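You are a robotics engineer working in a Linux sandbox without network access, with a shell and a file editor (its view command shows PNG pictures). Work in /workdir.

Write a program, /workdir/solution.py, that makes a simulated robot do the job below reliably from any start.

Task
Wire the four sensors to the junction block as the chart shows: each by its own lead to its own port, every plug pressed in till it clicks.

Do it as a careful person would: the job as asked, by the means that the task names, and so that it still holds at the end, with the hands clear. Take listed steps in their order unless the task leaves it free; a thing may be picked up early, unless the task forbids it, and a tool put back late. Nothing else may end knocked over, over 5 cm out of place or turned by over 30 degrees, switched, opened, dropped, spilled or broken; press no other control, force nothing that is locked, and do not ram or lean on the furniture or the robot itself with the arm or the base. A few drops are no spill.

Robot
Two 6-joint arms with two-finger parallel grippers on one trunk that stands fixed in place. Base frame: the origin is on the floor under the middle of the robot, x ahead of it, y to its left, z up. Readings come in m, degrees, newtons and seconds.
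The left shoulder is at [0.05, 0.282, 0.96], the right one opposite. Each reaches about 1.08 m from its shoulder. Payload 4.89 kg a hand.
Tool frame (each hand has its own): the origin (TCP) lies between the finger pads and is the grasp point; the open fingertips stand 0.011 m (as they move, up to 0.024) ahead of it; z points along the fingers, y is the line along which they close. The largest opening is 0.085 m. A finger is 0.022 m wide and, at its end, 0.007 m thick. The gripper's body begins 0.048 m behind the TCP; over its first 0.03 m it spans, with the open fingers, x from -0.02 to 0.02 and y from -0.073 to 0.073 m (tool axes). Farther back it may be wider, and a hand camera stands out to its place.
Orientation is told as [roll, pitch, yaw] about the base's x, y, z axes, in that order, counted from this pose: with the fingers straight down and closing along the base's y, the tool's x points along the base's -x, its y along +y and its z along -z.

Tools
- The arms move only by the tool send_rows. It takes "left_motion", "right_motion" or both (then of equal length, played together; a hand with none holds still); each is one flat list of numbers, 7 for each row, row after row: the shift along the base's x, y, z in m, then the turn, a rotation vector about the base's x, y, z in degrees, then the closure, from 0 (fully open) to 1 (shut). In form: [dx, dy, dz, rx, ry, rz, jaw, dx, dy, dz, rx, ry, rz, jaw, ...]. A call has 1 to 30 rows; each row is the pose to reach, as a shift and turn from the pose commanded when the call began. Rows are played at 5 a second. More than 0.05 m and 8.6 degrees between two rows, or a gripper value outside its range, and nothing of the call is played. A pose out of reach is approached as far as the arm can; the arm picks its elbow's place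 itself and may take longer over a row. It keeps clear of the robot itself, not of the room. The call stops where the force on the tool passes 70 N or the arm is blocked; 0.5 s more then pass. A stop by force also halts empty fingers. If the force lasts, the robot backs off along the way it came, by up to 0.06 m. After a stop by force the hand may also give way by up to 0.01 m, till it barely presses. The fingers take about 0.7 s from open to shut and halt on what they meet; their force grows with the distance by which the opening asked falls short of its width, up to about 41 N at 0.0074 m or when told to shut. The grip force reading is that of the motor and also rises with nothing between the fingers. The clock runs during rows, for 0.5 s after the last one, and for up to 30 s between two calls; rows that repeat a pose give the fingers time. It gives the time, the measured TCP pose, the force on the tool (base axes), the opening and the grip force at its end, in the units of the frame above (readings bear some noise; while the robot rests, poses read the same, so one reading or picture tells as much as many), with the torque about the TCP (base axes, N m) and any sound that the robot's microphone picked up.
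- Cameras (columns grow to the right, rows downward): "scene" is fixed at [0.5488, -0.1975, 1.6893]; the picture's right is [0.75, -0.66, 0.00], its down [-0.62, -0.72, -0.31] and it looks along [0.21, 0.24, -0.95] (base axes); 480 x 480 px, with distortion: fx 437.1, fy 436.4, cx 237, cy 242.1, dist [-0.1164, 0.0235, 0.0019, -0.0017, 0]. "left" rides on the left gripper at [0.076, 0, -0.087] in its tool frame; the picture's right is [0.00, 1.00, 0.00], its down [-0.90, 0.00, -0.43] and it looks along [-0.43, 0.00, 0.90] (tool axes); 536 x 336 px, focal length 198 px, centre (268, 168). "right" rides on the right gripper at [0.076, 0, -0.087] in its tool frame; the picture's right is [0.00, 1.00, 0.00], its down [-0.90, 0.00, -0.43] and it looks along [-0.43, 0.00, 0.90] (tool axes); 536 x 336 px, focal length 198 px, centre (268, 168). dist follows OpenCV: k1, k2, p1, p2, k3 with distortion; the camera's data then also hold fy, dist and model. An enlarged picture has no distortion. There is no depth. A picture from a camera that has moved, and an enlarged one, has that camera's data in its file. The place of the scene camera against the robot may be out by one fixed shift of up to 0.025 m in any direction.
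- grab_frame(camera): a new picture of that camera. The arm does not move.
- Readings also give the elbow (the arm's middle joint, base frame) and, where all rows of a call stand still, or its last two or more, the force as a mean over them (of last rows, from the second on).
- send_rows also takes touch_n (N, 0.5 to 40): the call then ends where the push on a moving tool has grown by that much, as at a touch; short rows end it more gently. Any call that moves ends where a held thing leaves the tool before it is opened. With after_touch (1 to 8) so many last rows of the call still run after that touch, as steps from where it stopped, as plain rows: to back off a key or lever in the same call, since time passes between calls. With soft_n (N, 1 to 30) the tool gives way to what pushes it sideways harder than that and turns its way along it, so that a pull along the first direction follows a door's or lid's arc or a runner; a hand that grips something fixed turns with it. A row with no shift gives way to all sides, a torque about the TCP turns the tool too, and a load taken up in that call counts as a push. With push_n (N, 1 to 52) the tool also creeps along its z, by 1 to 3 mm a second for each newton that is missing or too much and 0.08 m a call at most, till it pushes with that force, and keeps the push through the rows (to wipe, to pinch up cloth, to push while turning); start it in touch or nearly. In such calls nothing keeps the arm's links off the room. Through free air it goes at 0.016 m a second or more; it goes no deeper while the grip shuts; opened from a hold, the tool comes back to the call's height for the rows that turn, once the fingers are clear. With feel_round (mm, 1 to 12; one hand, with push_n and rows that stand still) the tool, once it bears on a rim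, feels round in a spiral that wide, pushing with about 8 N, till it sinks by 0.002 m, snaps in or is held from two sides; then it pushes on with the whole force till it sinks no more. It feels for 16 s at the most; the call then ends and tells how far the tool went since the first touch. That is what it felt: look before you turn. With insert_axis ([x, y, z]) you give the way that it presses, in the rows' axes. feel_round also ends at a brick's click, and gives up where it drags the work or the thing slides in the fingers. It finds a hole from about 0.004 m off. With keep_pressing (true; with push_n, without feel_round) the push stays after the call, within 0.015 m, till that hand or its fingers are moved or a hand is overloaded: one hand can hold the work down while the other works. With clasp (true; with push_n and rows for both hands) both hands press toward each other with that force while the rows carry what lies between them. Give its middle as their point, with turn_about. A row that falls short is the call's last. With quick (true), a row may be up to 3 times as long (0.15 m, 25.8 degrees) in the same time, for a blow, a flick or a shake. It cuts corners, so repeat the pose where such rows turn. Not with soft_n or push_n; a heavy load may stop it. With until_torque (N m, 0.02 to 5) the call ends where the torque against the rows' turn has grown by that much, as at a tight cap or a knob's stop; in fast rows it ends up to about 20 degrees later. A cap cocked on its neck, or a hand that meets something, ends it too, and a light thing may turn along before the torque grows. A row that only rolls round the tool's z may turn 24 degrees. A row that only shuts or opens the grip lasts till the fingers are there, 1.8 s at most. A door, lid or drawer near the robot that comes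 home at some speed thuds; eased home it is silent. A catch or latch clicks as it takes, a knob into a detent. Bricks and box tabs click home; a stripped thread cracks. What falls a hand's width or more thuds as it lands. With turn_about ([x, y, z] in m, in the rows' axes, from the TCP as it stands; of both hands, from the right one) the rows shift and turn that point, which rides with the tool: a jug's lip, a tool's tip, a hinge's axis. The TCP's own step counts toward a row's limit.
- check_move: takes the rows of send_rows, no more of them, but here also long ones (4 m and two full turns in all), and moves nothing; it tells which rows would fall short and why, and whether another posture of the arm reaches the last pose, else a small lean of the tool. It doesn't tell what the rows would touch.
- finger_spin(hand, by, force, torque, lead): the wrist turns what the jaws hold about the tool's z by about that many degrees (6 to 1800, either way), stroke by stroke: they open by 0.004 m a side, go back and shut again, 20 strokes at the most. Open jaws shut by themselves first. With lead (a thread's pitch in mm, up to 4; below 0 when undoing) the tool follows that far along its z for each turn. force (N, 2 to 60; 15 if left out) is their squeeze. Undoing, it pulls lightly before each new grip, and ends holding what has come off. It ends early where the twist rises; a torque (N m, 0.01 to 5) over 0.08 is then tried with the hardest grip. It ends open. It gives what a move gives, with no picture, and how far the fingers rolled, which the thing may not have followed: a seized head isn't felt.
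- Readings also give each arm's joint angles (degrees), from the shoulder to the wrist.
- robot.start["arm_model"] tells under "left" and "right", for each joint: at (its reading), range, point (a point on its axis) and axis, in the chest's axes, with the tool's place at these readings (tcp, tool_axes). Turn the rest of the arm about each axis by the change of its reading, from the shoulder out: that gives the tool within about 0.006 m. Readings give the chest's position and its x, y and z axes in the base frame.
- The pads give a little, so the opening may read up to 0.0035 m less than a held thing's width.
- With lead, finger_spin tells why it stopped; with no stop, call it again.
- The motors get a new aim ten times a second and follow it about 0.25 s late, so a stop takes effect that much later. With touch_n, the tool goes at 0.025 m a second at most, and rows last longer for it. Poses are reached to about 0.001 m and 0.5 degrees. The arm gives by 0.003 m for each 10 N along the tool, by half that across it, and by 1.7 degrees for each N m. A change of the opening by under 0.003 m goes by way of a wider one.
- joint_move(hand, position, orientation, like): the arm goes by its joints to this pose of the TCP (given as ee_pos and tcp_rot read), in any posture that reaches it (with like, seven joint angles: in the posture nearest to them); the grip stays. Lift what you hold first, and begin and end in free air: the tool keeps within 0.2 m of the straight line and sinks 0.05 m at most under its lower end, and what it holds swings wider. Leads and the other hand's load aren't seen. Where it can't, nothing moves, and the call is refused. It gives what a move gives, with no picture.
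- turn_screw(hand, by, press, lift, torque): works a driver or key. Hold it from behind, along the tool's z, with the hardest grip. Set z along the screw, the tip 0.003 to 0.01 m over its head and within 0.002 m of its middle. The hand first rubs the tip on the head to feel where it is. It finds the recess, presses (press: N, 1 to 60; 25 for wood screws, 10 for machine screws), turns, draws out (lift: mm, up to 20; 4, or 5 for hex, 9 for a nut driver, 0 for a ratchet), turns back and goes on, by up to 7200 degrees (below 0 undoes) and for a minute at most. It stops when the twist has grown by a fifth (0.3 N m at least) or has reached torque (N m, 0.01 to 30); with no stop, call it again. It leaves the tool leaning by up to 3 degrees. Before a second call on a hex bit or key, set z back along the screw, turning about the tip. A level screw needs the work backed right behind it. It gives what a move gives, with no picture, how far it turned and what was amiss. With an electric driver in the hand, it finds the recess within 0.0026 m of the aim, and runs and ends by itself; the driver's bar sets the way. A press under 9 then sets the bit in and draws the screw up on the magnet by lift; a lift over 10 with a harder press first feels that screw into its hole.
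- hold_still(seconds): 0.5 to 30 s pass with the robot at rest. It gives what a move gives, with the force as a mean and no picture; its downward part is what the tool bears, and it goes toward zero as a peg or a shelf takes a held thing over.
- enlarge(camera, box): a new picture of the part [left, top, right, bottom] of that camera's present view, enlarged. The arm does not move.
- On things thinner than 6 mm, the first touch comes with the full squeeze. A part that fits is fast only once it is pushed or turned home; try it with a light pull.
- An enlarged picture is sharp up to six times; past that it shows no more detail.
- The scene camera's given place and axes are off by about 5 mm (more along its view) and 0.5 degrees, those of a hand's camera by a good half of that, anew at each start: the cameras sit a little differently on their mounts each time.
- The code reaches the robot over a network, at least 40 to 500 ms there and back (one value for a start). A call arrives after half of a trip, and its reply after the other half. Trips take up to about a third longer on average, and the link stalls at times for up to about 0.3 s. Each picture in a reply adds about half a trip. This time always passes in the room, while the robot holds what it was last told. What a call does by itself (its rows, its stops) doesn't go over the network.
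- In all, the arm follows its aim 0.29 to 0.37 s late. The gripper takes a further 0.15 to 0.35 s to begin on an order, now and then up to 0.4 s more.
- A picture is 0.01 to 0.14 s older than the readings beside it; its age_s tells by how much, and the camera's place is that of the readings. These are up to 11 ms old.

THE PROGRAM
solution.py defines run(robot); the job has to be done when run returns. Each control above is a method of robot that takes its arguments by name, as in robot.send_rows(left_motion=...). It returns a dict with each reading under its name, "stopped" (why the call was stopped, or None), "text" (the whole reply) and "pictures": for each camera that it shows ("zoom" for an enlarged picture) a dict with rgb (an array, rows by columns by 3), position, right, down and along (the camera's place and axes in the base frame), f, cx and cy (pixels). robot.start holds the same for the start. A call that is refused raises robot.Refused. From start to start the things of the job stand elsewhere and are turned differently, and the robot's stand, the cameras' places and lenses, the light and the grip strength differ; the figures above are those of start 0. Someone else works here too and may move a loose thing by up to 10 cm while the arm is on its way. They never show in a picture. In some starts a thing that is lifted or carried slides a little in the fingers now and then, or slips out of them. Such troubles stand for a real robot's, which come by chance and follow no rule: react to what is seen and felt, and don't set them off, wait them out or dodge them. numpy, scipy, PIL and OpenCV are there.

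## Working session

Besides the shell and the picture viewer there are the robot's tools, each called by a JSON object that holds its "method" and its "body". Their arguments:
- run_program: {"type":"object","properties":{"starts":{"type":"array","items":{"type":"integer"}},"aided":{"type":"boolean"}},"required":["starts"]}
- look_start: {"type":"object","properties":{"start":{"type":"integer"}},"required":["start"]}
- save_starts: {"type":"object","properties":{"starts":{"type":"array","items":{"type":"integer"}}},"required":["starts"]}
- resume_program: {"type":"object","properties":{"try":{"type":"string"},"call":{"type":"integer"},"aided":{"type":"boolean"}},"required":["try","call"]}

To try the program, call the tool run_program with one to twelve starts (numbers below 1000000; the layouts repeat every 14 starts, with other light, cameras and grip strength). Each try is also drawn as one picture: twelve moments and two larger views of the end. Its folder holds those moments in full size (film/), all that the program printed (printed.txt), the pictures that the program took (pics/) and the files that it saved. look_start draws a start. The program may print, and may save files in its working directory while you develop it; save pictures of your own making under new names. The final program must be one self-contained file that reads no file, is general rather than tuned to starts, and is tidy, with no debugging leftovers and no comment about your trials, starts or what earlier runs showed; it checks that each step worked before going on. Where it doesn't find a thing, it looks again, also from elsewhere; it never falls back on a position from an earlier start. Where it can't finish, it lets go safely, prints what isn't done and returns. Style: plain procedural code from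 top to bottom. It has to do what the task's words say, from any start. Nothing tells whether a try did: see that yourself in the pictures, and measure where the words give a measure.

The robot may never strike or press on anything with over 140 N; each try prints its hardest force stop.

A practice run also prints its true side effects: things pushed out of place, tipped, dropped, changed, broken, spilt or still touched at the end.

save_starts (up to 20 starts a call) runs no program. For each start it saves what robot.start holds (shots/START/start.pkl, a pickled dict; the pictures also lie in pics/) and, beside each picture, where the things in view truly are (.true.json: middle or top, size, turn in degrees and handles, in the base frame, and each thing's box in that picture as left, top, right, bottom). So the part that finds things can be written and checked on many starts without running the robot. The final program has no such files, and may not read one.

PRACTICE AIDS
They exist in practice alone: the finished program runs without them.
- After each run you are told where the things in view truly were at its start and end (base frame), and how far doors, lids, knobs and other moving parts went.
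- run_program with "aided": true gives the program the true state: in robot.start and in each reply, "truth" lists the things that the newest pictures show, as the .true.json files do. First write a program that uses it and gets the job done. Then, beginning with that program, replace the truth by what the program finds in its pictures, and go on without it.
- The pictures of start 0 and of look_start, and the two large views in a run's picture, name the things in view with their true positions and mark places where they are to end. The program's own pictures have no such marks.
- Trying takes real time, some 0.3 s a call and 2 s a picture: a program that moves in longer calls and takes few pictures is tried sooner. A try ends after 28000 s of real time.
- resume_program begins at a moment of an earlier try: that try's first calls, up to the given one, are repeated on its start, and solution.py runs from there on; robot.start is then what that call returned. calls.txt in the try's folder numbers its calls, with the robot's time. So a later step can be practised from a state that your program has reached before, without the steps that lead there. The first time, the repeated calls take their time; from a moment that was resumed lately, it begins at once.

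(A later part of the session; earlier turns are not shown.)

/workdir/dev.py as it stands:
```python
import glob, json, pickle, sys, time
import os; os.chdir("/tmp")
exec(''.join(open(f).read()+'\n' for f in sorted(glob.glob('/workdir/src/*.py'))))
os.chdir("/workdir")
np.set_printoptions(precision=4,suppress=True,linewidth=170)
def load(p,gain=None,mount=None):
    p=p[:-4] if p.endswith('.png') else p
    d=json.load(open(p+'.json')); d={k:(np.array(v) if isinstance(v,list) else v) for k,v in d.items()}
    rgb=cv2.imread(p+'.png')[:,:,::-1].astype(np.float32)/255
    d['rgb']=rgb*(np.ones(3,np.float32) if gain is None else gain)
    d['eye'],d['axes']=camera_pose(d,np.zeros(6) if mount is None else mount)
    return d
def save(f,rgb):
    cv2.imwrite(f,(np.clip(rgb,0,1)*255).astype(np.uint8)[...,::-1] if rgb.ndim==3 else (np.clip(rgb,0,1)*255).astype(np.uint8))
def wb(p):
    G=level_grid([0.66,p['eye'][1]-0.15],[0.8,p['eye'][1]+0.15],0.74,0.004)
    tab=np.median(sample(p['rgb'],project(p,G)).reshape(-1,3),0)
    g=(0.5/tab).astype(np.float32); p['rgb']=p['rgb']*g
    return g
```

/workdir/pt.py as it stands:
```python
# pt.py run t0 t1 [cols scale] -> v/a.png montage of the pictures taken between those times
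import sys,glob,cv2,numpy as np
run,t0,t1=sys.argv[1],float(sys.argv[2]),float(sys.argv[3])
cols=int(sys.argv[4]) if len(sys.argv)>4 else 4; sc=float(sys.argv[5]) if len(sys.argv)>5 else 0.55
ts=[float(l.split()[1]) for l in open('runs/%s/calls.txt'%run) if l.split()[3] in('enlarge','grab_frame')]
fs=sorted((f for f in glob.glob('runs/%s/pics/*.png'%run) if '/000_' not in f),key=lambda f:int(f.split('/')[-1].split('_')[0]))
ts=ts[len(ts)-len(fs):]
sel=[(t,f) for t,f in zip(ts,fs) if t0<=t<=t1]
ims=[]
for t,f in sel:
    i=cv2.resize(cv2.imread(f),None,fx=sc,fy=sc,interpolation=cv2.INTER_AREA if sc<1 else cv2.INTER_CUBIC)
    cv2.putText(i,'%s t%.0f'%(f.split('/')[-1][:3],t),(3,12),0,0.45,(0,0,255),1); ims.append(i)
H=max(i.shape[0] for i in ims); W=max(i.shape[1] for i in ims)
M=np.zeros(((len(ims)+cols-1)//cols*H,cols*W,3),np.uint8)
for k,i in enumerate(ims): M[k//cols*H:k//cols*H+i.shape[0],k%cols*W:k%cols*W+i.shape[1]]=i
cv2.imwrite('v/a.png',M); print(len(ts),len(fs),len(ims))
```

{"method": "run_program", "body": {"starts": [1400,2815,4230,5645,7060,8475,9890,11305,12720,14135,15550,16965]}}

```text
start 1400: the program ran to its end; ended at 386 s after 203 calls; force stops 0; side effects: none; picture: runs/036_start1400/film.png
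truly, at the start (base frame, m): yellow lead middle [0.736, -0.018, 0.744]; yellow plug middle [0.722, 0.242, 0.747], turned 54.0 degrees; yellow plug middle [0.726, -0.277, 0.747], turned 50.0 degrees; blue lead middle [0.625, -0.013, 0.743]; blue plug middle [0.629, 0.247, 0.747], turned 55.0 degrees; blue plug middle [0.622, -0.273, 0.747], turned 35.0 degrees; orange lead middle [0.708, 0.07, 0.745]; orange plug middle [0.745, 0.326, 0.747], turned -1.0 degrees; orange plug middle [0.633, -0.179, 0.748], turned -180.0 degrees; green lead middle [0.681, 0.011, 0.744]; green plug middle [0.693, 0.269, 0.747], turned 172.0 degrees; green plug middle [0.705, -0.248, 0.747], turned 8.0 degrees
truly, at the end (base frame, m): yellow lead middle [0.844, 0.023, 0.897]; yellow plug middle [0.835, 0.213, 0.803], turned 3.0 degrees; yellow plug middle [0.835, -0.161, 0.803], turned 176.0 degrees; blue lead middle [0.87, 0.055, 0.929]; blue plug middle [0.835, 0.161, 0.803], turned 1.0 degrees; blue plug middle [0.835, -0.057, 0.803], turned 176.0 degrees; orange lead middle [0.839, -0.055, 0.917]; orange plug middle [0.835, 0.108, 0.803], turned -171.0 degrees; orange plug middle [0.835, -0.213, 0.803], turned -7.0 degrees; green lead middle [0.872, -0.033, 0.93]; green plug middle [0.835, 0.057, 0.803], turned -15.0 degrees; green plug middle [0.835, -0.109, 0.803], turned -162.0 degrees

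start 2815: the program ran to its end; ended at 469 s after 197 calls; force stops 0; side effects: none; picture: runs/036_start2815/film.png
truly, at the start (base frame, m): yellow lead middle [0.66, 0.126, 0.743]; yellow plug middle [0.666, 0.386, 0.747], turned 53.0 degrees; yellow plug middle [0.654, -0.134, 0.747], turned 49.0 degrees; blue lead middle [0.633, -0.066, 0.743]; blue plug middle [0.626, 0.194, 0.747], turned 57.0 degrees; blue plug middle [0.641, -0.325, 0.747], turned 38.0 degrees; orange lead middle [0.737, 0.13, 0.743]; orange plug middle [0.726, 0.389, 0.747], turned 46.0 degrees; orange plug middle [0.748, -0.13, 0.747], turned 52.0 degrees; green lead middle [0.677, 0.019, 0.743]; green plug middle [0.676, 0.279, 0.747], turned 49.0 degrees; green plug middle [0.679, -0.241, 0.747], turned 47.0 degrees
truly, at the end (base frame, m): yellow lead middle [0.845, 0.023, 0.896]; yellow plug middle [0.835, 0.213, 0.803], turned 2.0 degrees; yellow plug middle [0.835, -0.161, 0.803], turned 177.0 degrees; blue lead middle [0.866, 0.049, 0.93]; blue plug middle [0.835, 0.161, 0.803], turned 0.0 degrees; blue plug middle [0.835, -0.057, 0.803], turned 179.0 degrees; orange lead middle [0.855, -0.05, 0.912]; orange plug middle [0.835, 0.109, 0.803], turned -2.0 degrees; orange plug middle [0.835, -0.213, 0.803], turned -179.0 degrees; green lead middle [0.845, -0.034, 0.937]; green plug middle [0.835, 0.057, 0.803], turned 0.0 degrees; green plug middle [0.835, -0.109, 0.803], turned -179.0 degrees

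start 4230: the program ran to its end; ended at 538 s after 236 calls; force stops 0; side effects: none; picture: runs/036_start4230/film.png
truly, at the start (base frame, m): yellow lead middle [0.777, -0.045, 0.743]; yellow plug middle [0.775, 0.215, 0.747], turned 55.0 degrees; yellow plug middle [0.778, -0.305, 0.747], turned 51.0 degrees; blue lead middle [0.671, -0.096, 0.743]; blue plug middle [0.66, 0.163, 0.747], turned 57.0 degrees; blue plug middle [0.681, -0.356, 0.747], turned 38.0 degrees; orange lead middle [0.811, 0.046, 0.743]; orange plug middle [0.812, 0.306, 0.747], turned 43.0 degrees; orange plug middle [0.81, -0.214, 0.747], turned 50.0 degrees; green lead middle [0.741, 0.015, 0.743]; green plug middle [0.74, 0.275, 0.747], turned 49.0 degrees; green plug middle [0.743, -0.245, 0.747], turned 47.0 degrees
truly, at the end (base frame, m): yellow lead middle [0.901, -0.027, 0.895]; yellow plug middle [0.885, 0.163, 0.803], turned -1.0 degrees; yellow plug middle [0.885, -0.211, 0.803], turned 179.0 degrees; blue lead middle [0.902, 0.005, 0.934]; blue plug middle [0.885, 0.111, 0.803], turned 4.0 degrees; blue plug middle [0.885, -0.107, 0.803], turned -178.0 degrees; orange lead middle [0.894, -0.1, 0.913]; orange plug middle [0.885, 0.059, 0.803], turned 2.0 degrees; orange plug middle [0.884, -0.263, 0.803], turned -177.0 degrees; green lead middle [0.905, -0.084, 0.935]; green plug middle [0.885, 0.007, 0.803], turned 1.0 degrees; green plug middle [0.885, -0.16, 0.803], turned -180.0 degrees

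start 5645: the program ran to its end; ended at 420 s after 207 calls; force stops 0; side effects: none; picture: runs/036_start5645/film.png
truly, at the start (base frame, m): yellow lead middle [0.82, 0.09, 0.744]; yellow plug middle [0.853, 0.346, 0.747], turned 49.0 degrees; yellow plug middle [0.759, -0.16, 0.748], turned -105.0 degrees; blue lead middle [0.675, -0.022, 0.743]; blue plug middle [0.674, 0.238, 0.747], turned 55.0 degrees; blue plug middle [0.675, -0.282, 0.747], turned 36.0 degrees; orange lead middle [0.791, -0.027, 0.743]; orange plug middle [0.798, 0.228, 0.747], turned 17.0 degrees; orange plug middle [0.799, -0.279, 0.747], turned 22.0 degrees; green lead middle [0.723, 0.044, 0.743]; green plug middle [0.728, 0.304, 0.747], turned 48.0 degrees; green plug middle [0.718, -0.216, 0.747], turned 46.0 degrees
truly, at the end (base frame, m): yellow lead middle [0.9, 0.024, 0.896]; yellow plug middle [0.885, 0.213, 0.803], turned 0.0 degrees; yellow plug middle [0.885, -0.161, 0.803], turned -174.0 degrees; blue lead middle [0.901, 0.055, 0.934]; blue plug middle [0.885, 0.161, 0.803], turned -2.0 degrees; blue plug middle [0.885, -0.057, 0.803], turned -179.0 degrees; orange lead middle [0.9, -0.05, 0.913]; orange plug middle [0.885, 0.109, 0.803], turned 2.0 degrees; orange plug middle [0.884, -0.213, 0.803], turned 179.0 degrees; green lead middle [0.901, -0.035, 0.936]; green plug middle [0.885, 0.057, 0.803], turned 2.0 degrees; green plug middle [0.885, -0.109, 0.803], turned -179.0 degrees

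start 7060: the program ran to its end; ended at 405 s after 221 calls; force stops 0; side effects: none; picture: runs/036_start7060/film.png
truly, at the start (base frame, m): yellow lead middle [0.729, -0.087, 0.744]; yellow plug middle [0.73, 0.173, 0.747], turned 52.0 degrees; yellow plug middle [0.715, -0.345, 0.747], turned 62.0 degrees; blue lead middle [0.683, 0.071, 0.743]; blue plug middle [0.743, 0.324, 0.747], turned 46.0 degrees; blue plug middle [0.624, -0.182, 0.747], turned 25.0 degrees; orange lead middle [0.762, -0.045, 0.744]; orange plug middle [0.759, 0.215, 0.747], turned 2.0 degrees; orange plug middle [0.742, -0.302, 0.747], turned 167.0 degrees; green lead middle [0.731, -0.149, 0.743]; green plug middle [0.68, 0.1, 0.748], turned -87.0 degrees; green plug middle [0.784, -0.398, 0.747], turned 95.0 degrees
truly, at the end (base frame, m): yellow lead middle [0.872, -0.03, 0.885]; yellow plug middle [0.835, 0.163, 0.803], turned 2.0 degrees; yellow plug middle [0.836, -0.211, 0.803], turned -179.0 degrees; blue lead middle [0.848, 0.004, 0.839]; blue plug middle [0.836, 0.111, 0.803], turned 2.0 degrees; blue plug middle [0.835, -0.107, 0.803], turned 176.0 degrees; orange lead middle [0.881, -0.099, 0.898]; orange plug middle [0.835, 0.059, 0.803], turned 16.0 degrees; orange plug middle [0.836, -0.263, 0.803], turned 179.0 degrees; green lead middle [0.864, -0.113, 0.885]; green plug middle [0.835, 0.007, 0.803], turned 2.0 degrees; green plug middle [0.836, -0.159, 0.804], turned 179.0 degrees

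start 8475: the program ran to its end; ended at 577 s after 264 calls; force stops 0; side effects: none; picture: runs/036_start8475/film.png
truly, at the start (base frame, m): yellow lead middle [0.758, 0.04, 0.745]; yellow plug middle [0.794, 0.287, 0.747], turned 60.0 degrees; yellow plug middle [0.611, -0.138, 0.729], turned -153.0 degrees; blue lead middle [0.755, -0.133, 0.743]; blue plug middle [0.752, 0.127, 0.747], turned 45.0 degrees; blue plug middle [0.775, -0.393, 0.747], turned 42.0 degrees; orange lead middle [0.766, 0.051, 0.744]; orange plug middle [0.734, 0.308, 0.747], turned 54.0 degrees; orange plug middle [0.806, -0.205, 0.747], turned 56.0 degrees; green lead middle [0.713, -0.06, 0.743]; green plug middle [0.741, 0.199, 0.747], turned 42.0 degrees; green plug middle [0.686, -0.318, 0.747], turned 40.0 degrees
truly, at the end (base frame, m): yellow lead middle [0.919, -0.03, 0.887]; yellow plug middle [0.885, 0.163, 0.803], turned -1.0 degrees; yellow plug middle [0.885, -0.211, 0.803], turned -178.0 degrees; blue lead middle [0.928, -0.033, 0.885]; blue plug middle [0.885, 0.111, 0.803], turned 1.0 degrees; blue plug middle [0.885, -0.108, 0.803], turned 179.0 degrees; orange lead middle [0.944, -0.099, 0.882]; orange plug middle [0.885, 0.058, 0.803], turned -8.0 degrees; orange plug middle [0.885, -0.264, 0.803], turned 166.0 degrees; green lead middle [0.968, -0.08, 0.879]; green plug middle [0.886, 0.006, 0.803], turned -2.0 degrees; green plug middle [0.885, -0.159, 0.803], turned 177.0 degrees

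start 9890: the program ran to its end; ended at 387 s after 202 calls; force stops 0; side effects: none; picture: runs/036_start9890/film.png
truly, at the start (base frame, m): yellow lead middle [0.715, 0.039, 0.743]; yellow plug middle [0.715, 0.299, 0.748], turned -177.0 degrees; yellow plug middle [0.718, -0.22, 0.747], turned 27.0 degrees; blue lead middle [0.612, 0.07, 0.743]; blue plug middle [0.61, 0.33, 0.747], turned 55.0 degrees; blue plug middle [0.614, -0.189, 0.747], turned 37.0 degrees; orange lead middle [0.722, 0.132, 0.743]; orange plug middle [0.689, 0.39, 0.747], turned 48.0 degrees; orange plug middle [0.751, -0.127, 0.747], turned 62.0 degrees; green lead middle [0.679, 0.056, 0.743]; green plug middle [0.682, 0.316, 0.747], turned 49.0 degrees; green plug middle [0.677, -0.204, 0.747], turned 47.0 degrees
truly, at the end (base frame, m): yellow lead middle [0.849, 0.073, 0.897]; yellow plug middle [0.835, 0.262, 0.803], turned 1.0 degrees; yellow plug middle [0.836, -0.111, 0.803], turned 179.0 degrees; blue lead middle [0.865, 0.105, 0.931]; blue plug middle [0.835, 0.211, 0.803], turned 2.0 degrees; blue plug middle [0.835, -0.007, 0.803], turned 179.0 degrees; orange lead middle [0.851, 0.001, 0.913]; orange plug middle [0.835, 0.159, 0.803], turned 2.0 degrees; orange plug middle [0.836, -0.163, 0.803], turned -179.0 degrees; green lead middle [0.851, 0.016, 0.936]; green plug middle [0.835, 0.107, 0.803], turned -1.0 degrees; green plug middle [0.835, -0.059, 0.803], turned 180.0 degrees

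start 11305: the program ran to its end; ended at 412 s after 205 calls; force stops 0; side effects: none; picture: runs/036_start11305/film.png
truly, at the start (base frame, m): yellow lead middle [0.742, 0.121, 0.744]; yellow plug middle [0.725, 0.38, 0.747], turned -178.0 degrees; yellow plug middle [0.748, -0.137, 0.747], turned -2.0 degrees; blue lead middle [0.704, -0.05, 0.746]; blue plug middle [0.677, 0.208, 0.747], turned -2.0 degrees; blue plug middle [0.742, -0.307, 0.747], turned -174.0 degrees; orange lead middle [0.821, 0.164, 0.743]; orange plug middle [0.837, 0.423, 0.747], turned 39.0 degrees; orange plug middle [0.809, -0.096, 0.747], turned 46.0 degrees; green lead middle [0.708, 0.01, 0.743]; green plug middle [0.758, 0.262, 0.747], turned 36.0 degrees; green plug middle [0.722, -0.245, 0.747], turned 69.0 degrees
truly, at the end (base frame, m): yellow lead middle [0.908, 0.074, 0.895]; yellow plug middle [0.885, 0.263, 0.803], turned -38.0 degrees; yellow plug middle [0.885, -0.111, 0.803], turned -145.0 degrees; blue lead middle [0.92, 0.099, 0.921]; blue plug middle [0.885, 0.211, 0.803], turned 145.0 degrees; blue plug middle [0.885, -0.007, 0.803], turned 35.0 degrees; orange lead middle [0.904, 0.001, 0.912]; orange plug middle [0.886, 0.159, 0.803], turned 2.0 degrees; orange plug middle [0.885, -0.163, 0.803], turned 176.0 degrees; green lead middle [0.915, -0.006, 0.913]; green plug middle [0.885, 0.107, 0.803], turned 2.0 degrees; green plug middle [0.885, -0.059, 0.803], turned -179.0 degrees

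start 12720: the program ran to its end; ended at 486 s after 221 calls; force stops 0; side effects: none; picture: runs/036_start12720/film.png
truly, at the start (base frame, m): yellow lead middle [0.756, 0.001, 0.743]; yellow plug middle [0.732, 0.26, 0.747], turned 58.0 degrees; yellow plug middle [0.787, -0.258, 0.747], turned 83.0 degrees; blue lead middle [0.679, -0.107, 0.743]; blue plug middle [0.675, 0.153, 0.747], turned 56.0 degrees; blue plug middle [0.684, -0.366, 0.747], turned 37.0 degrees; orange lead middle [0.806, -0.137, 0.743]; orange plug middle [0.785, 0.117, 0.748], turned -126.0 degrees; orange plug middle [0.797, -0.397, 0.747], turned 45.0 degrees; green lead middle [0.802, -0.029, 0.745]; green plug middle [0.831, 0.227, 0.747], turned 38.0 degrees; green plug middle [0.743, -0.276, 0.748], turned -114.0 degrees
truly, at the end (base frame, m): yellow lead middle [0.897, -0.077, 0.896]; yellow plug middle [0.885, 0.113, 0.803], turned 1.0 degrees; yellow plug middle [0.885, -0.261, 0.803], turned -178.0 degrees; blue lead middle [0.951, -0.043, 0.902]; blue plug middle [0.885, 0.061, 0.803], turned -1.0 degrees; blue plug middle [0.885, -0.157, 0.803], turned -177.0 degrees; orange lead middle [0.899, -0.15, 0.913]; orange plug middle [0.885, 0.009, 0.803], turned 0.0 degrees; orange plug middle [0.885, -0.313, 0.803], turned 176.0 degrees; green lead middle [0.962, -0.13, 0.89]; green plug middle [0.885, -0.043, 0.803], turned 5.0 degrees; green plug middle [0.885, -0.209, 0.803], turned 179.0 degrees

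start 14135: the program ran to its end; ended at 424 s after 206 calls; force stops 0; side effects: none; picture: runs/036_start14135/film.png
truly, at the start (base frame, m): yellow lead middle [0.753, -0.242, 0.744]; yellow plug middle [0.724, 0.016, 0.747], turned 46.0 degrees; yellow plug middle [0.808, -0.496, 0.747], turned 68.0 degrees; blue lead middle [0.621, -0.207, 0.743]; blue plug middle [0.614, 0.053, 0.747], turned 57.0 degrees; blue plug middle [0.629, -0.466, 0.747], turned 38.0 degrees; orange lead middle [0.764, -0.125, 0.743]; orange plug middle [0.767, 0.135, 0.747], turned 44.0 degrees; orange plug middle [0.751, -0.385, 0.747], turned 51.0 degrees; green lead middle [0.683, -0.112, 0.743]; green plug middle [0.673, 0.148, 0.747], turned 51.0 degrees; green plug middle [0.693, -0.371, 0.747], turned 49.0 degrees
truly, at the end (base frame, m): yellow lead middle [0.848, -0.127, 0.896]; yellow plug middle [0.835, 0.063, 0.803], turned 1.0 degrees; yellow plug middle [0.835, -0.311, 0.803], turned 177.0 degrees; blue lead middle [0.848, -0.095, 0.935]; blue plug middle [0.835, 0.011, 0.803], turned 1.0 degrees; blue plug middle [0.835, -0.207, 0.803], turned 179.0 degrees; orange lead middle [0.843, -0.2, 0.914]; orange plug middle [0.835, -0.041, 0.803], turned 2.0 degrees; orange plug middle [0.835, -0.363, 0.803], turned 178.0 degrees; green lead middle [0.85, -0.185, 0.936]; green plug middle [0.835, -0.093, 0.803], turned 1.0 degrees; green plug middle [0.835, -0.259, 0.803], turned 177.0 degrees

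start 15550: the program ran to its end; ended at 402 s after 205 calls; force stops 0; side effects: none; picture: runs/036_start15550/film.png
truly, at the start (base frame, m): yellow lead middle [0.765, -0.025, 0.743]; yellow plug middle [0.822, 0.227, 0.747], turned 28.0 degrees; yellow plug middle [0.716, -0.279, 0.747], turned 39.0 degrees; blue lead middle [0.683, -0.267, 0.743]; blue plug middle [0.642, -0.01, 0.747], turned 64.0 degrees; blue plug middle [0.725, -0.524, 0.747], turned 45.0 degrees; orange lead middle [0.769, -0.193, 0.744]; orange plug middle [0.744, 0.064, 0.747], turned -3.0 degrees; orange plug middle [0.774, -0.453, 0.747], turned 66.0 degrees; green lead middle [0.644, -0.094, 0.743]; green plug middle [0.621, 0.165, 0.747], turned 54.0 degrees; green plug middle [0.666, -0.353, 0.747], turned 52.0 degrees
truly, at the end (base frame, m): yellow lead middle [0.84, -0.126, 0.898]; yellow plug middle [0.835, 0.063, 0.803], turned 1.0 degrees; yellow plug middle [0.835, -0.311, 0.803], turned 178.0 degrees; blue lead middle [0.853, -0.095, 0.934]; blue plug middle [0.835, 0.011, 0.803], turned -2.0 degrees; blue plug middle [0.835, -0.207, 0.803], turned -177.0 degrees; orange lead middle [0.845, -0.198, 0.913]; orange plug middle [0.834, -0.041, 0.803], turned 12.0 degrees; orange plug middle [0.835, -0.363, 0.803], turned 179.0 degrees; green lead middle [0.855, -0.185, 0.935]; green plug middle [0.835, -0.093, 0.803], turned -3.0 degrees; green plug middle [0.835, -0.259, 0.803], turned 179.0 degrees

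start 16965: the program ran to its end; ended at 486 s after 228 calls; force stops 0; side effects: none; picture: runs/036_start16965/film.png
truly, at the start (base frame, m): yellow lead middle [0.708, -0.107, 0.745]; yellow plug middle [0.709, 0.131, 0.747], turned -28.0 degrees; yellow plug middle [0.714, -0.345, 0.747], turned 156.0 degrees; blue lead middle [0.718, -0.022, 0.743]; blue plug middle [0.735, 0.237, 0.747], turned 53.0 degrees; blue plug middle [0.696, -0.28, 0.747], turned 36.0 degrees; orange lead middle [0.75, -0.103, 0.743]; orange plug middle [0.747, 0.157, 0.747], turned 43.0 degrees; orange plug middle [0.753, -0.363, 0.747], turned 54.0 degrees; green lead middle [0.656, -0.068, 0.743]; green plug middle [0.665, 0.192, 0.747], turned 47.0 degrees; green plug middle [0.647, -0.327, 0.747], turned 45.0 degrees
truly, at the end (base frame, m): yellow lead middle [0.854, -0.076, 0.894]; yellow plug middle [0.836, 0.113, 0.803], turned 27.0 degrees; yellow plug middle [0.835, -0.261, 0.803], turned 164.0 degrees; blue lead middle [0.905, -0.074, 0.876]; blue plug middle [0.835, 0.061, 0.803], turned 4.0 degrees; blue plug middle [0.835, -0.157, 0.803], turned -178.0 degrees; orange lead middle [0.894, -0.142, 0.88]; orange plug middle [0.835, 0.008, 0.803], turned 1.0 degrees; orange plug middle [0.835, -0.313, 0.803], turned 180.0 degrees; green lead middle [0.918, -0.131, 0.875]; green plug middle [0.835, -0.043, 0.803], turned 0.0 degrees; green plug middle [0.835, -0.209, 0.803], turned 176.0 degrees
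```

```bash
cd /workdir; cat runs/036_start*/printed.txt | head; ls runs/036_start7060/pics | sort -n | tail -6; python3 - <<'EOF'
from dev import *
fs=sorted(glob.glob('runs/036_start7060/pics/*_zoom.png'),key=lambda f:int(f.split('/')[-1].split('_')[0]))
a=cv2.imread(fs[-1]); cv2.imwrite('v/a.png',cv2.resize(a,None,fx=2.5,fy=2.5,interpolation=cv2.INTER_CUBIC))
EOF
awk '{printf "%s:%s%s ", $1,$2,substr($4,1,1)}' runs/036_start7060/calls.txt
```

```text
243_zoom.json
243_zoom.png
254_zoom.json
254_zoom.png
258_zoom.json
258_zoom.png
1:2.0s 2:2.1e 3:5.9s 4:6.0e 5:8.1s 6:8.2e 7:10.5s 8:10.6e 9:12.9s 10:12.9e 11:17.1s 12:19.1s 13:19.2e 14:22.1s 15:22.2e 16:24.3s 17:24.4e 18:26.7s 19:26.8e 20:29.1s 21:29.1e 22:32.7s 23:36.7s 24:36.8e 25:39.2s 26:39.4e 27:40.0e 28:43.6s 29:43.7e 30:48.0s 31:48.1e 32:49.5s 33:52.7s 34:53.5s 35:55.0s 36:57.1s 37:57.1e 38:61.1s 39:61.2e 40:63.2s 41:66.3s 42:67.2s 43:68.8s 44:71.4s 45:74.3s 46:75.7s 47:77.4s 48:80.9s 49:81.0e 50:83.8s 51:83.9e 52:88.0s 53:88.1e 54:89.5s 55:93.0s 56:93.8s 57:95.3s 58:99.9s 59:105.0s 60:106.7s 61:106.8e 62:107.9s 63:109.0s 64:111.9s 65:114.9s 66:116.3s 67:118.6s 68:121.4s 69:123.1s 70:123.1e 71:124.3s 72:125.3s 73:128.1s 74:131.1s 75:132.7s 76:135.0s 77:137.2s 78:138.9s 79:139.2e 80:139.8e 81:142.9s 82:143.0e 83:147.3s 84:147.4e 85:148.8s 86:152.2s 87:153.1s 88:154.5s 89:156.6s 90:156.7e 91:160.9s 92:161.0e 93:162.4s 94:165.7s 95:166.6s 96:168.2s 97:172.9s 98:178.0s 99:179.7s 100:179.7e 101:180.9s 102:181.9s 103:184.2s 104:189.5s 105:192.1s 106:193.6s 107:195.0s 108:196.5s 109:198.9s 110:200.2s 111:202.4s 112:204.7s 113:206.4s 114:206.4e 115:207.6s 116:208.7s 117:210.9s 118:214.3s 119:216.8s 120:218.3s 121:220.6s 122:222.8s 123:224.5s 124:224.6e 125:224.9e 126:228.0s 127:228.1e 128:232.6s 129:232.7e 130:234.1s 131:237.3s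 132:239.0s 133:241.0s 134:241.1e 135:245.0s 136:245.1e 137:246.4s 138:249.5s 139:251.2s 140:253.3s 141:256.2s 142:257.6s 143:259.3s 144:262.4s 145:262.5e 146:265.1s 147:265.2e 148:269.1s 149:269.2e 150:270.6s 151:273.8s 152:274.7s 153:276.4s 154:281.2s 155:286.3s 156:288.0s 157:288.1e 158:289.2s 159:290.2s 160:292.9s 161:295.8s 162:297.2s 163:299.5s 164:302.1s 165:304.4s 166:304.4e 167:305.6s 168:306.7s 169:309.4s 170:312.1s 171:313.6s 172:315.9s 173:318.1s 174:319.8s 175:319.9e 176:320.3e 177:323.3s 178:323.3e 179:328.0s 180:328.1e 181:329.4s 182:332.6s 183:333.4s 184:335.1s 185:337.4s 186:337.5e 187:341.3s 188:341.4e 189:342.8s 190:346.2s 191:347.1s 192:348.7s 193:353.6s 194:358.9s 195:360.5s 196:360.6e 197:361.8s 198:362.8s 199:365.6s 200:368.4s 201:369.9s 202:372.1s 203:374.6s 204:376.4s 205:376.5e 206:377.7s 207:378.7s 208:381.4s 209:384.3s 210:385.8s 211:388.1s 212:390.3s 213:392.2s 214:394.7s 215:394.8e 216:397.6s 217:398.7s 218:401.3s 219:401.4e 220:404.3s 221:405.3s 
```

View /workdir/v/a.png

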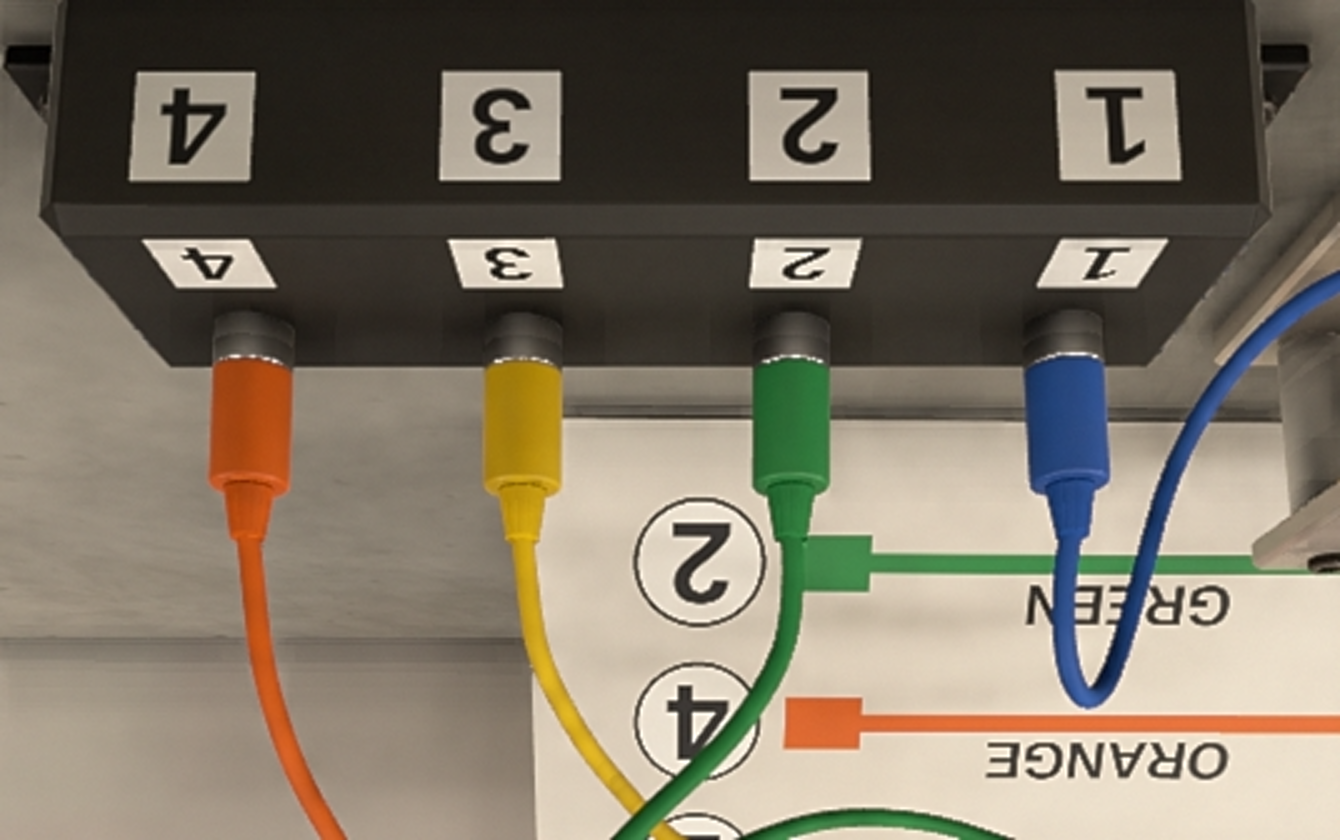

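View /workdir/runs/036_start7060/film.png

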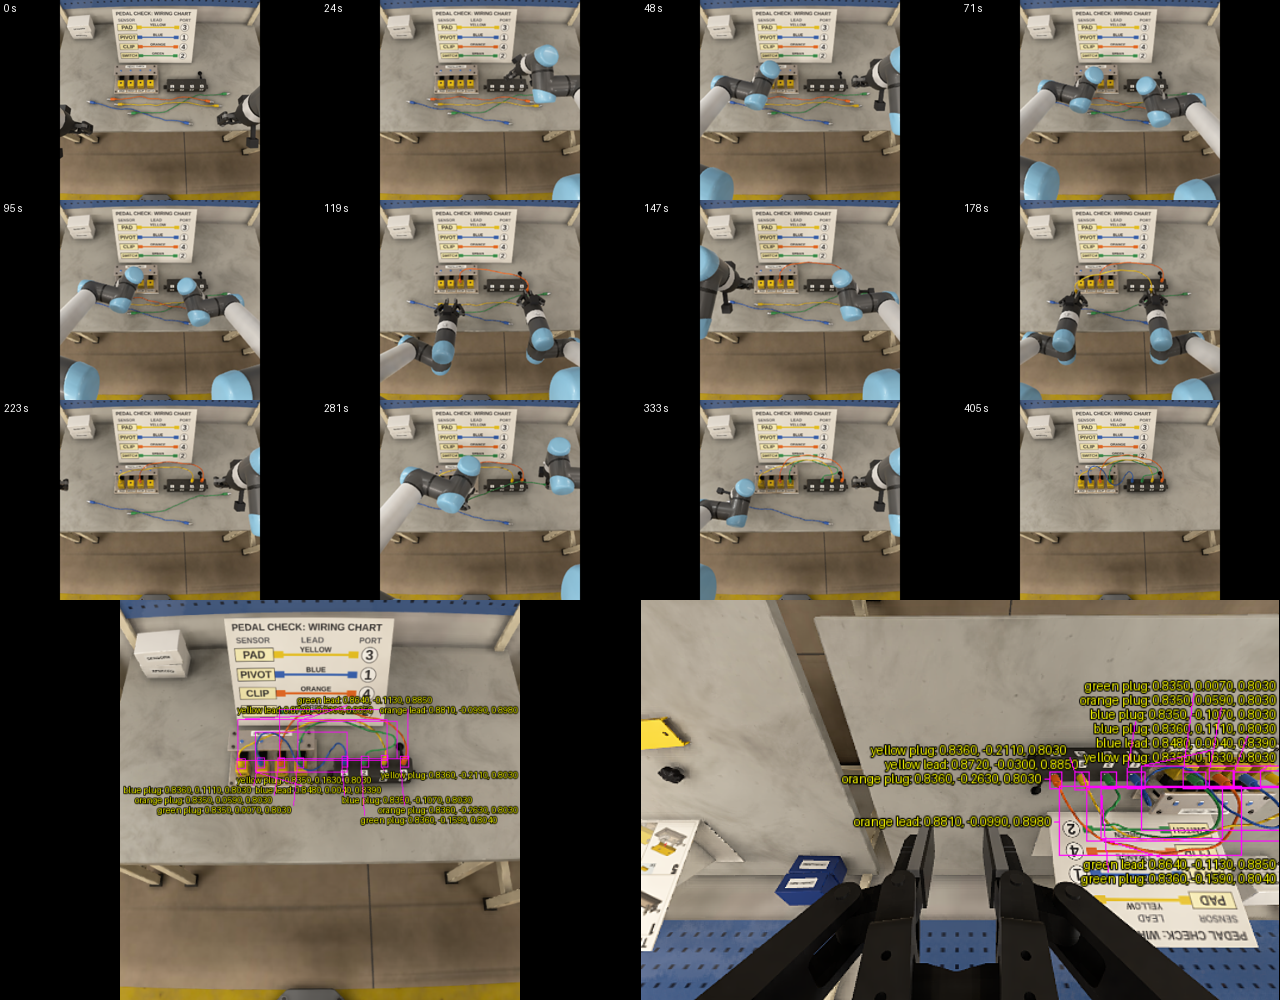

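```bash
cd /workdir; python3 pt.py 036_start4230 40 540 7 0.36; for d in runs/036_start*; do echo -n "$(basename $d) holds:$(grep -c hold_still $d/calls.txt) "; done
```

```text
51 51 41
036_start11305 holds:0 036_start12720 holds:2 036_start1400 holds:0 036_start14135 holds:0 036_start15550 holds:0 036_start16965 holds:1 036_start2815 holds:0 036_start4230 holds:0 036_start5645 holds:0 036_start7060 holds:0 036_start8475 holds:1 036_start9890 holds:0 
```

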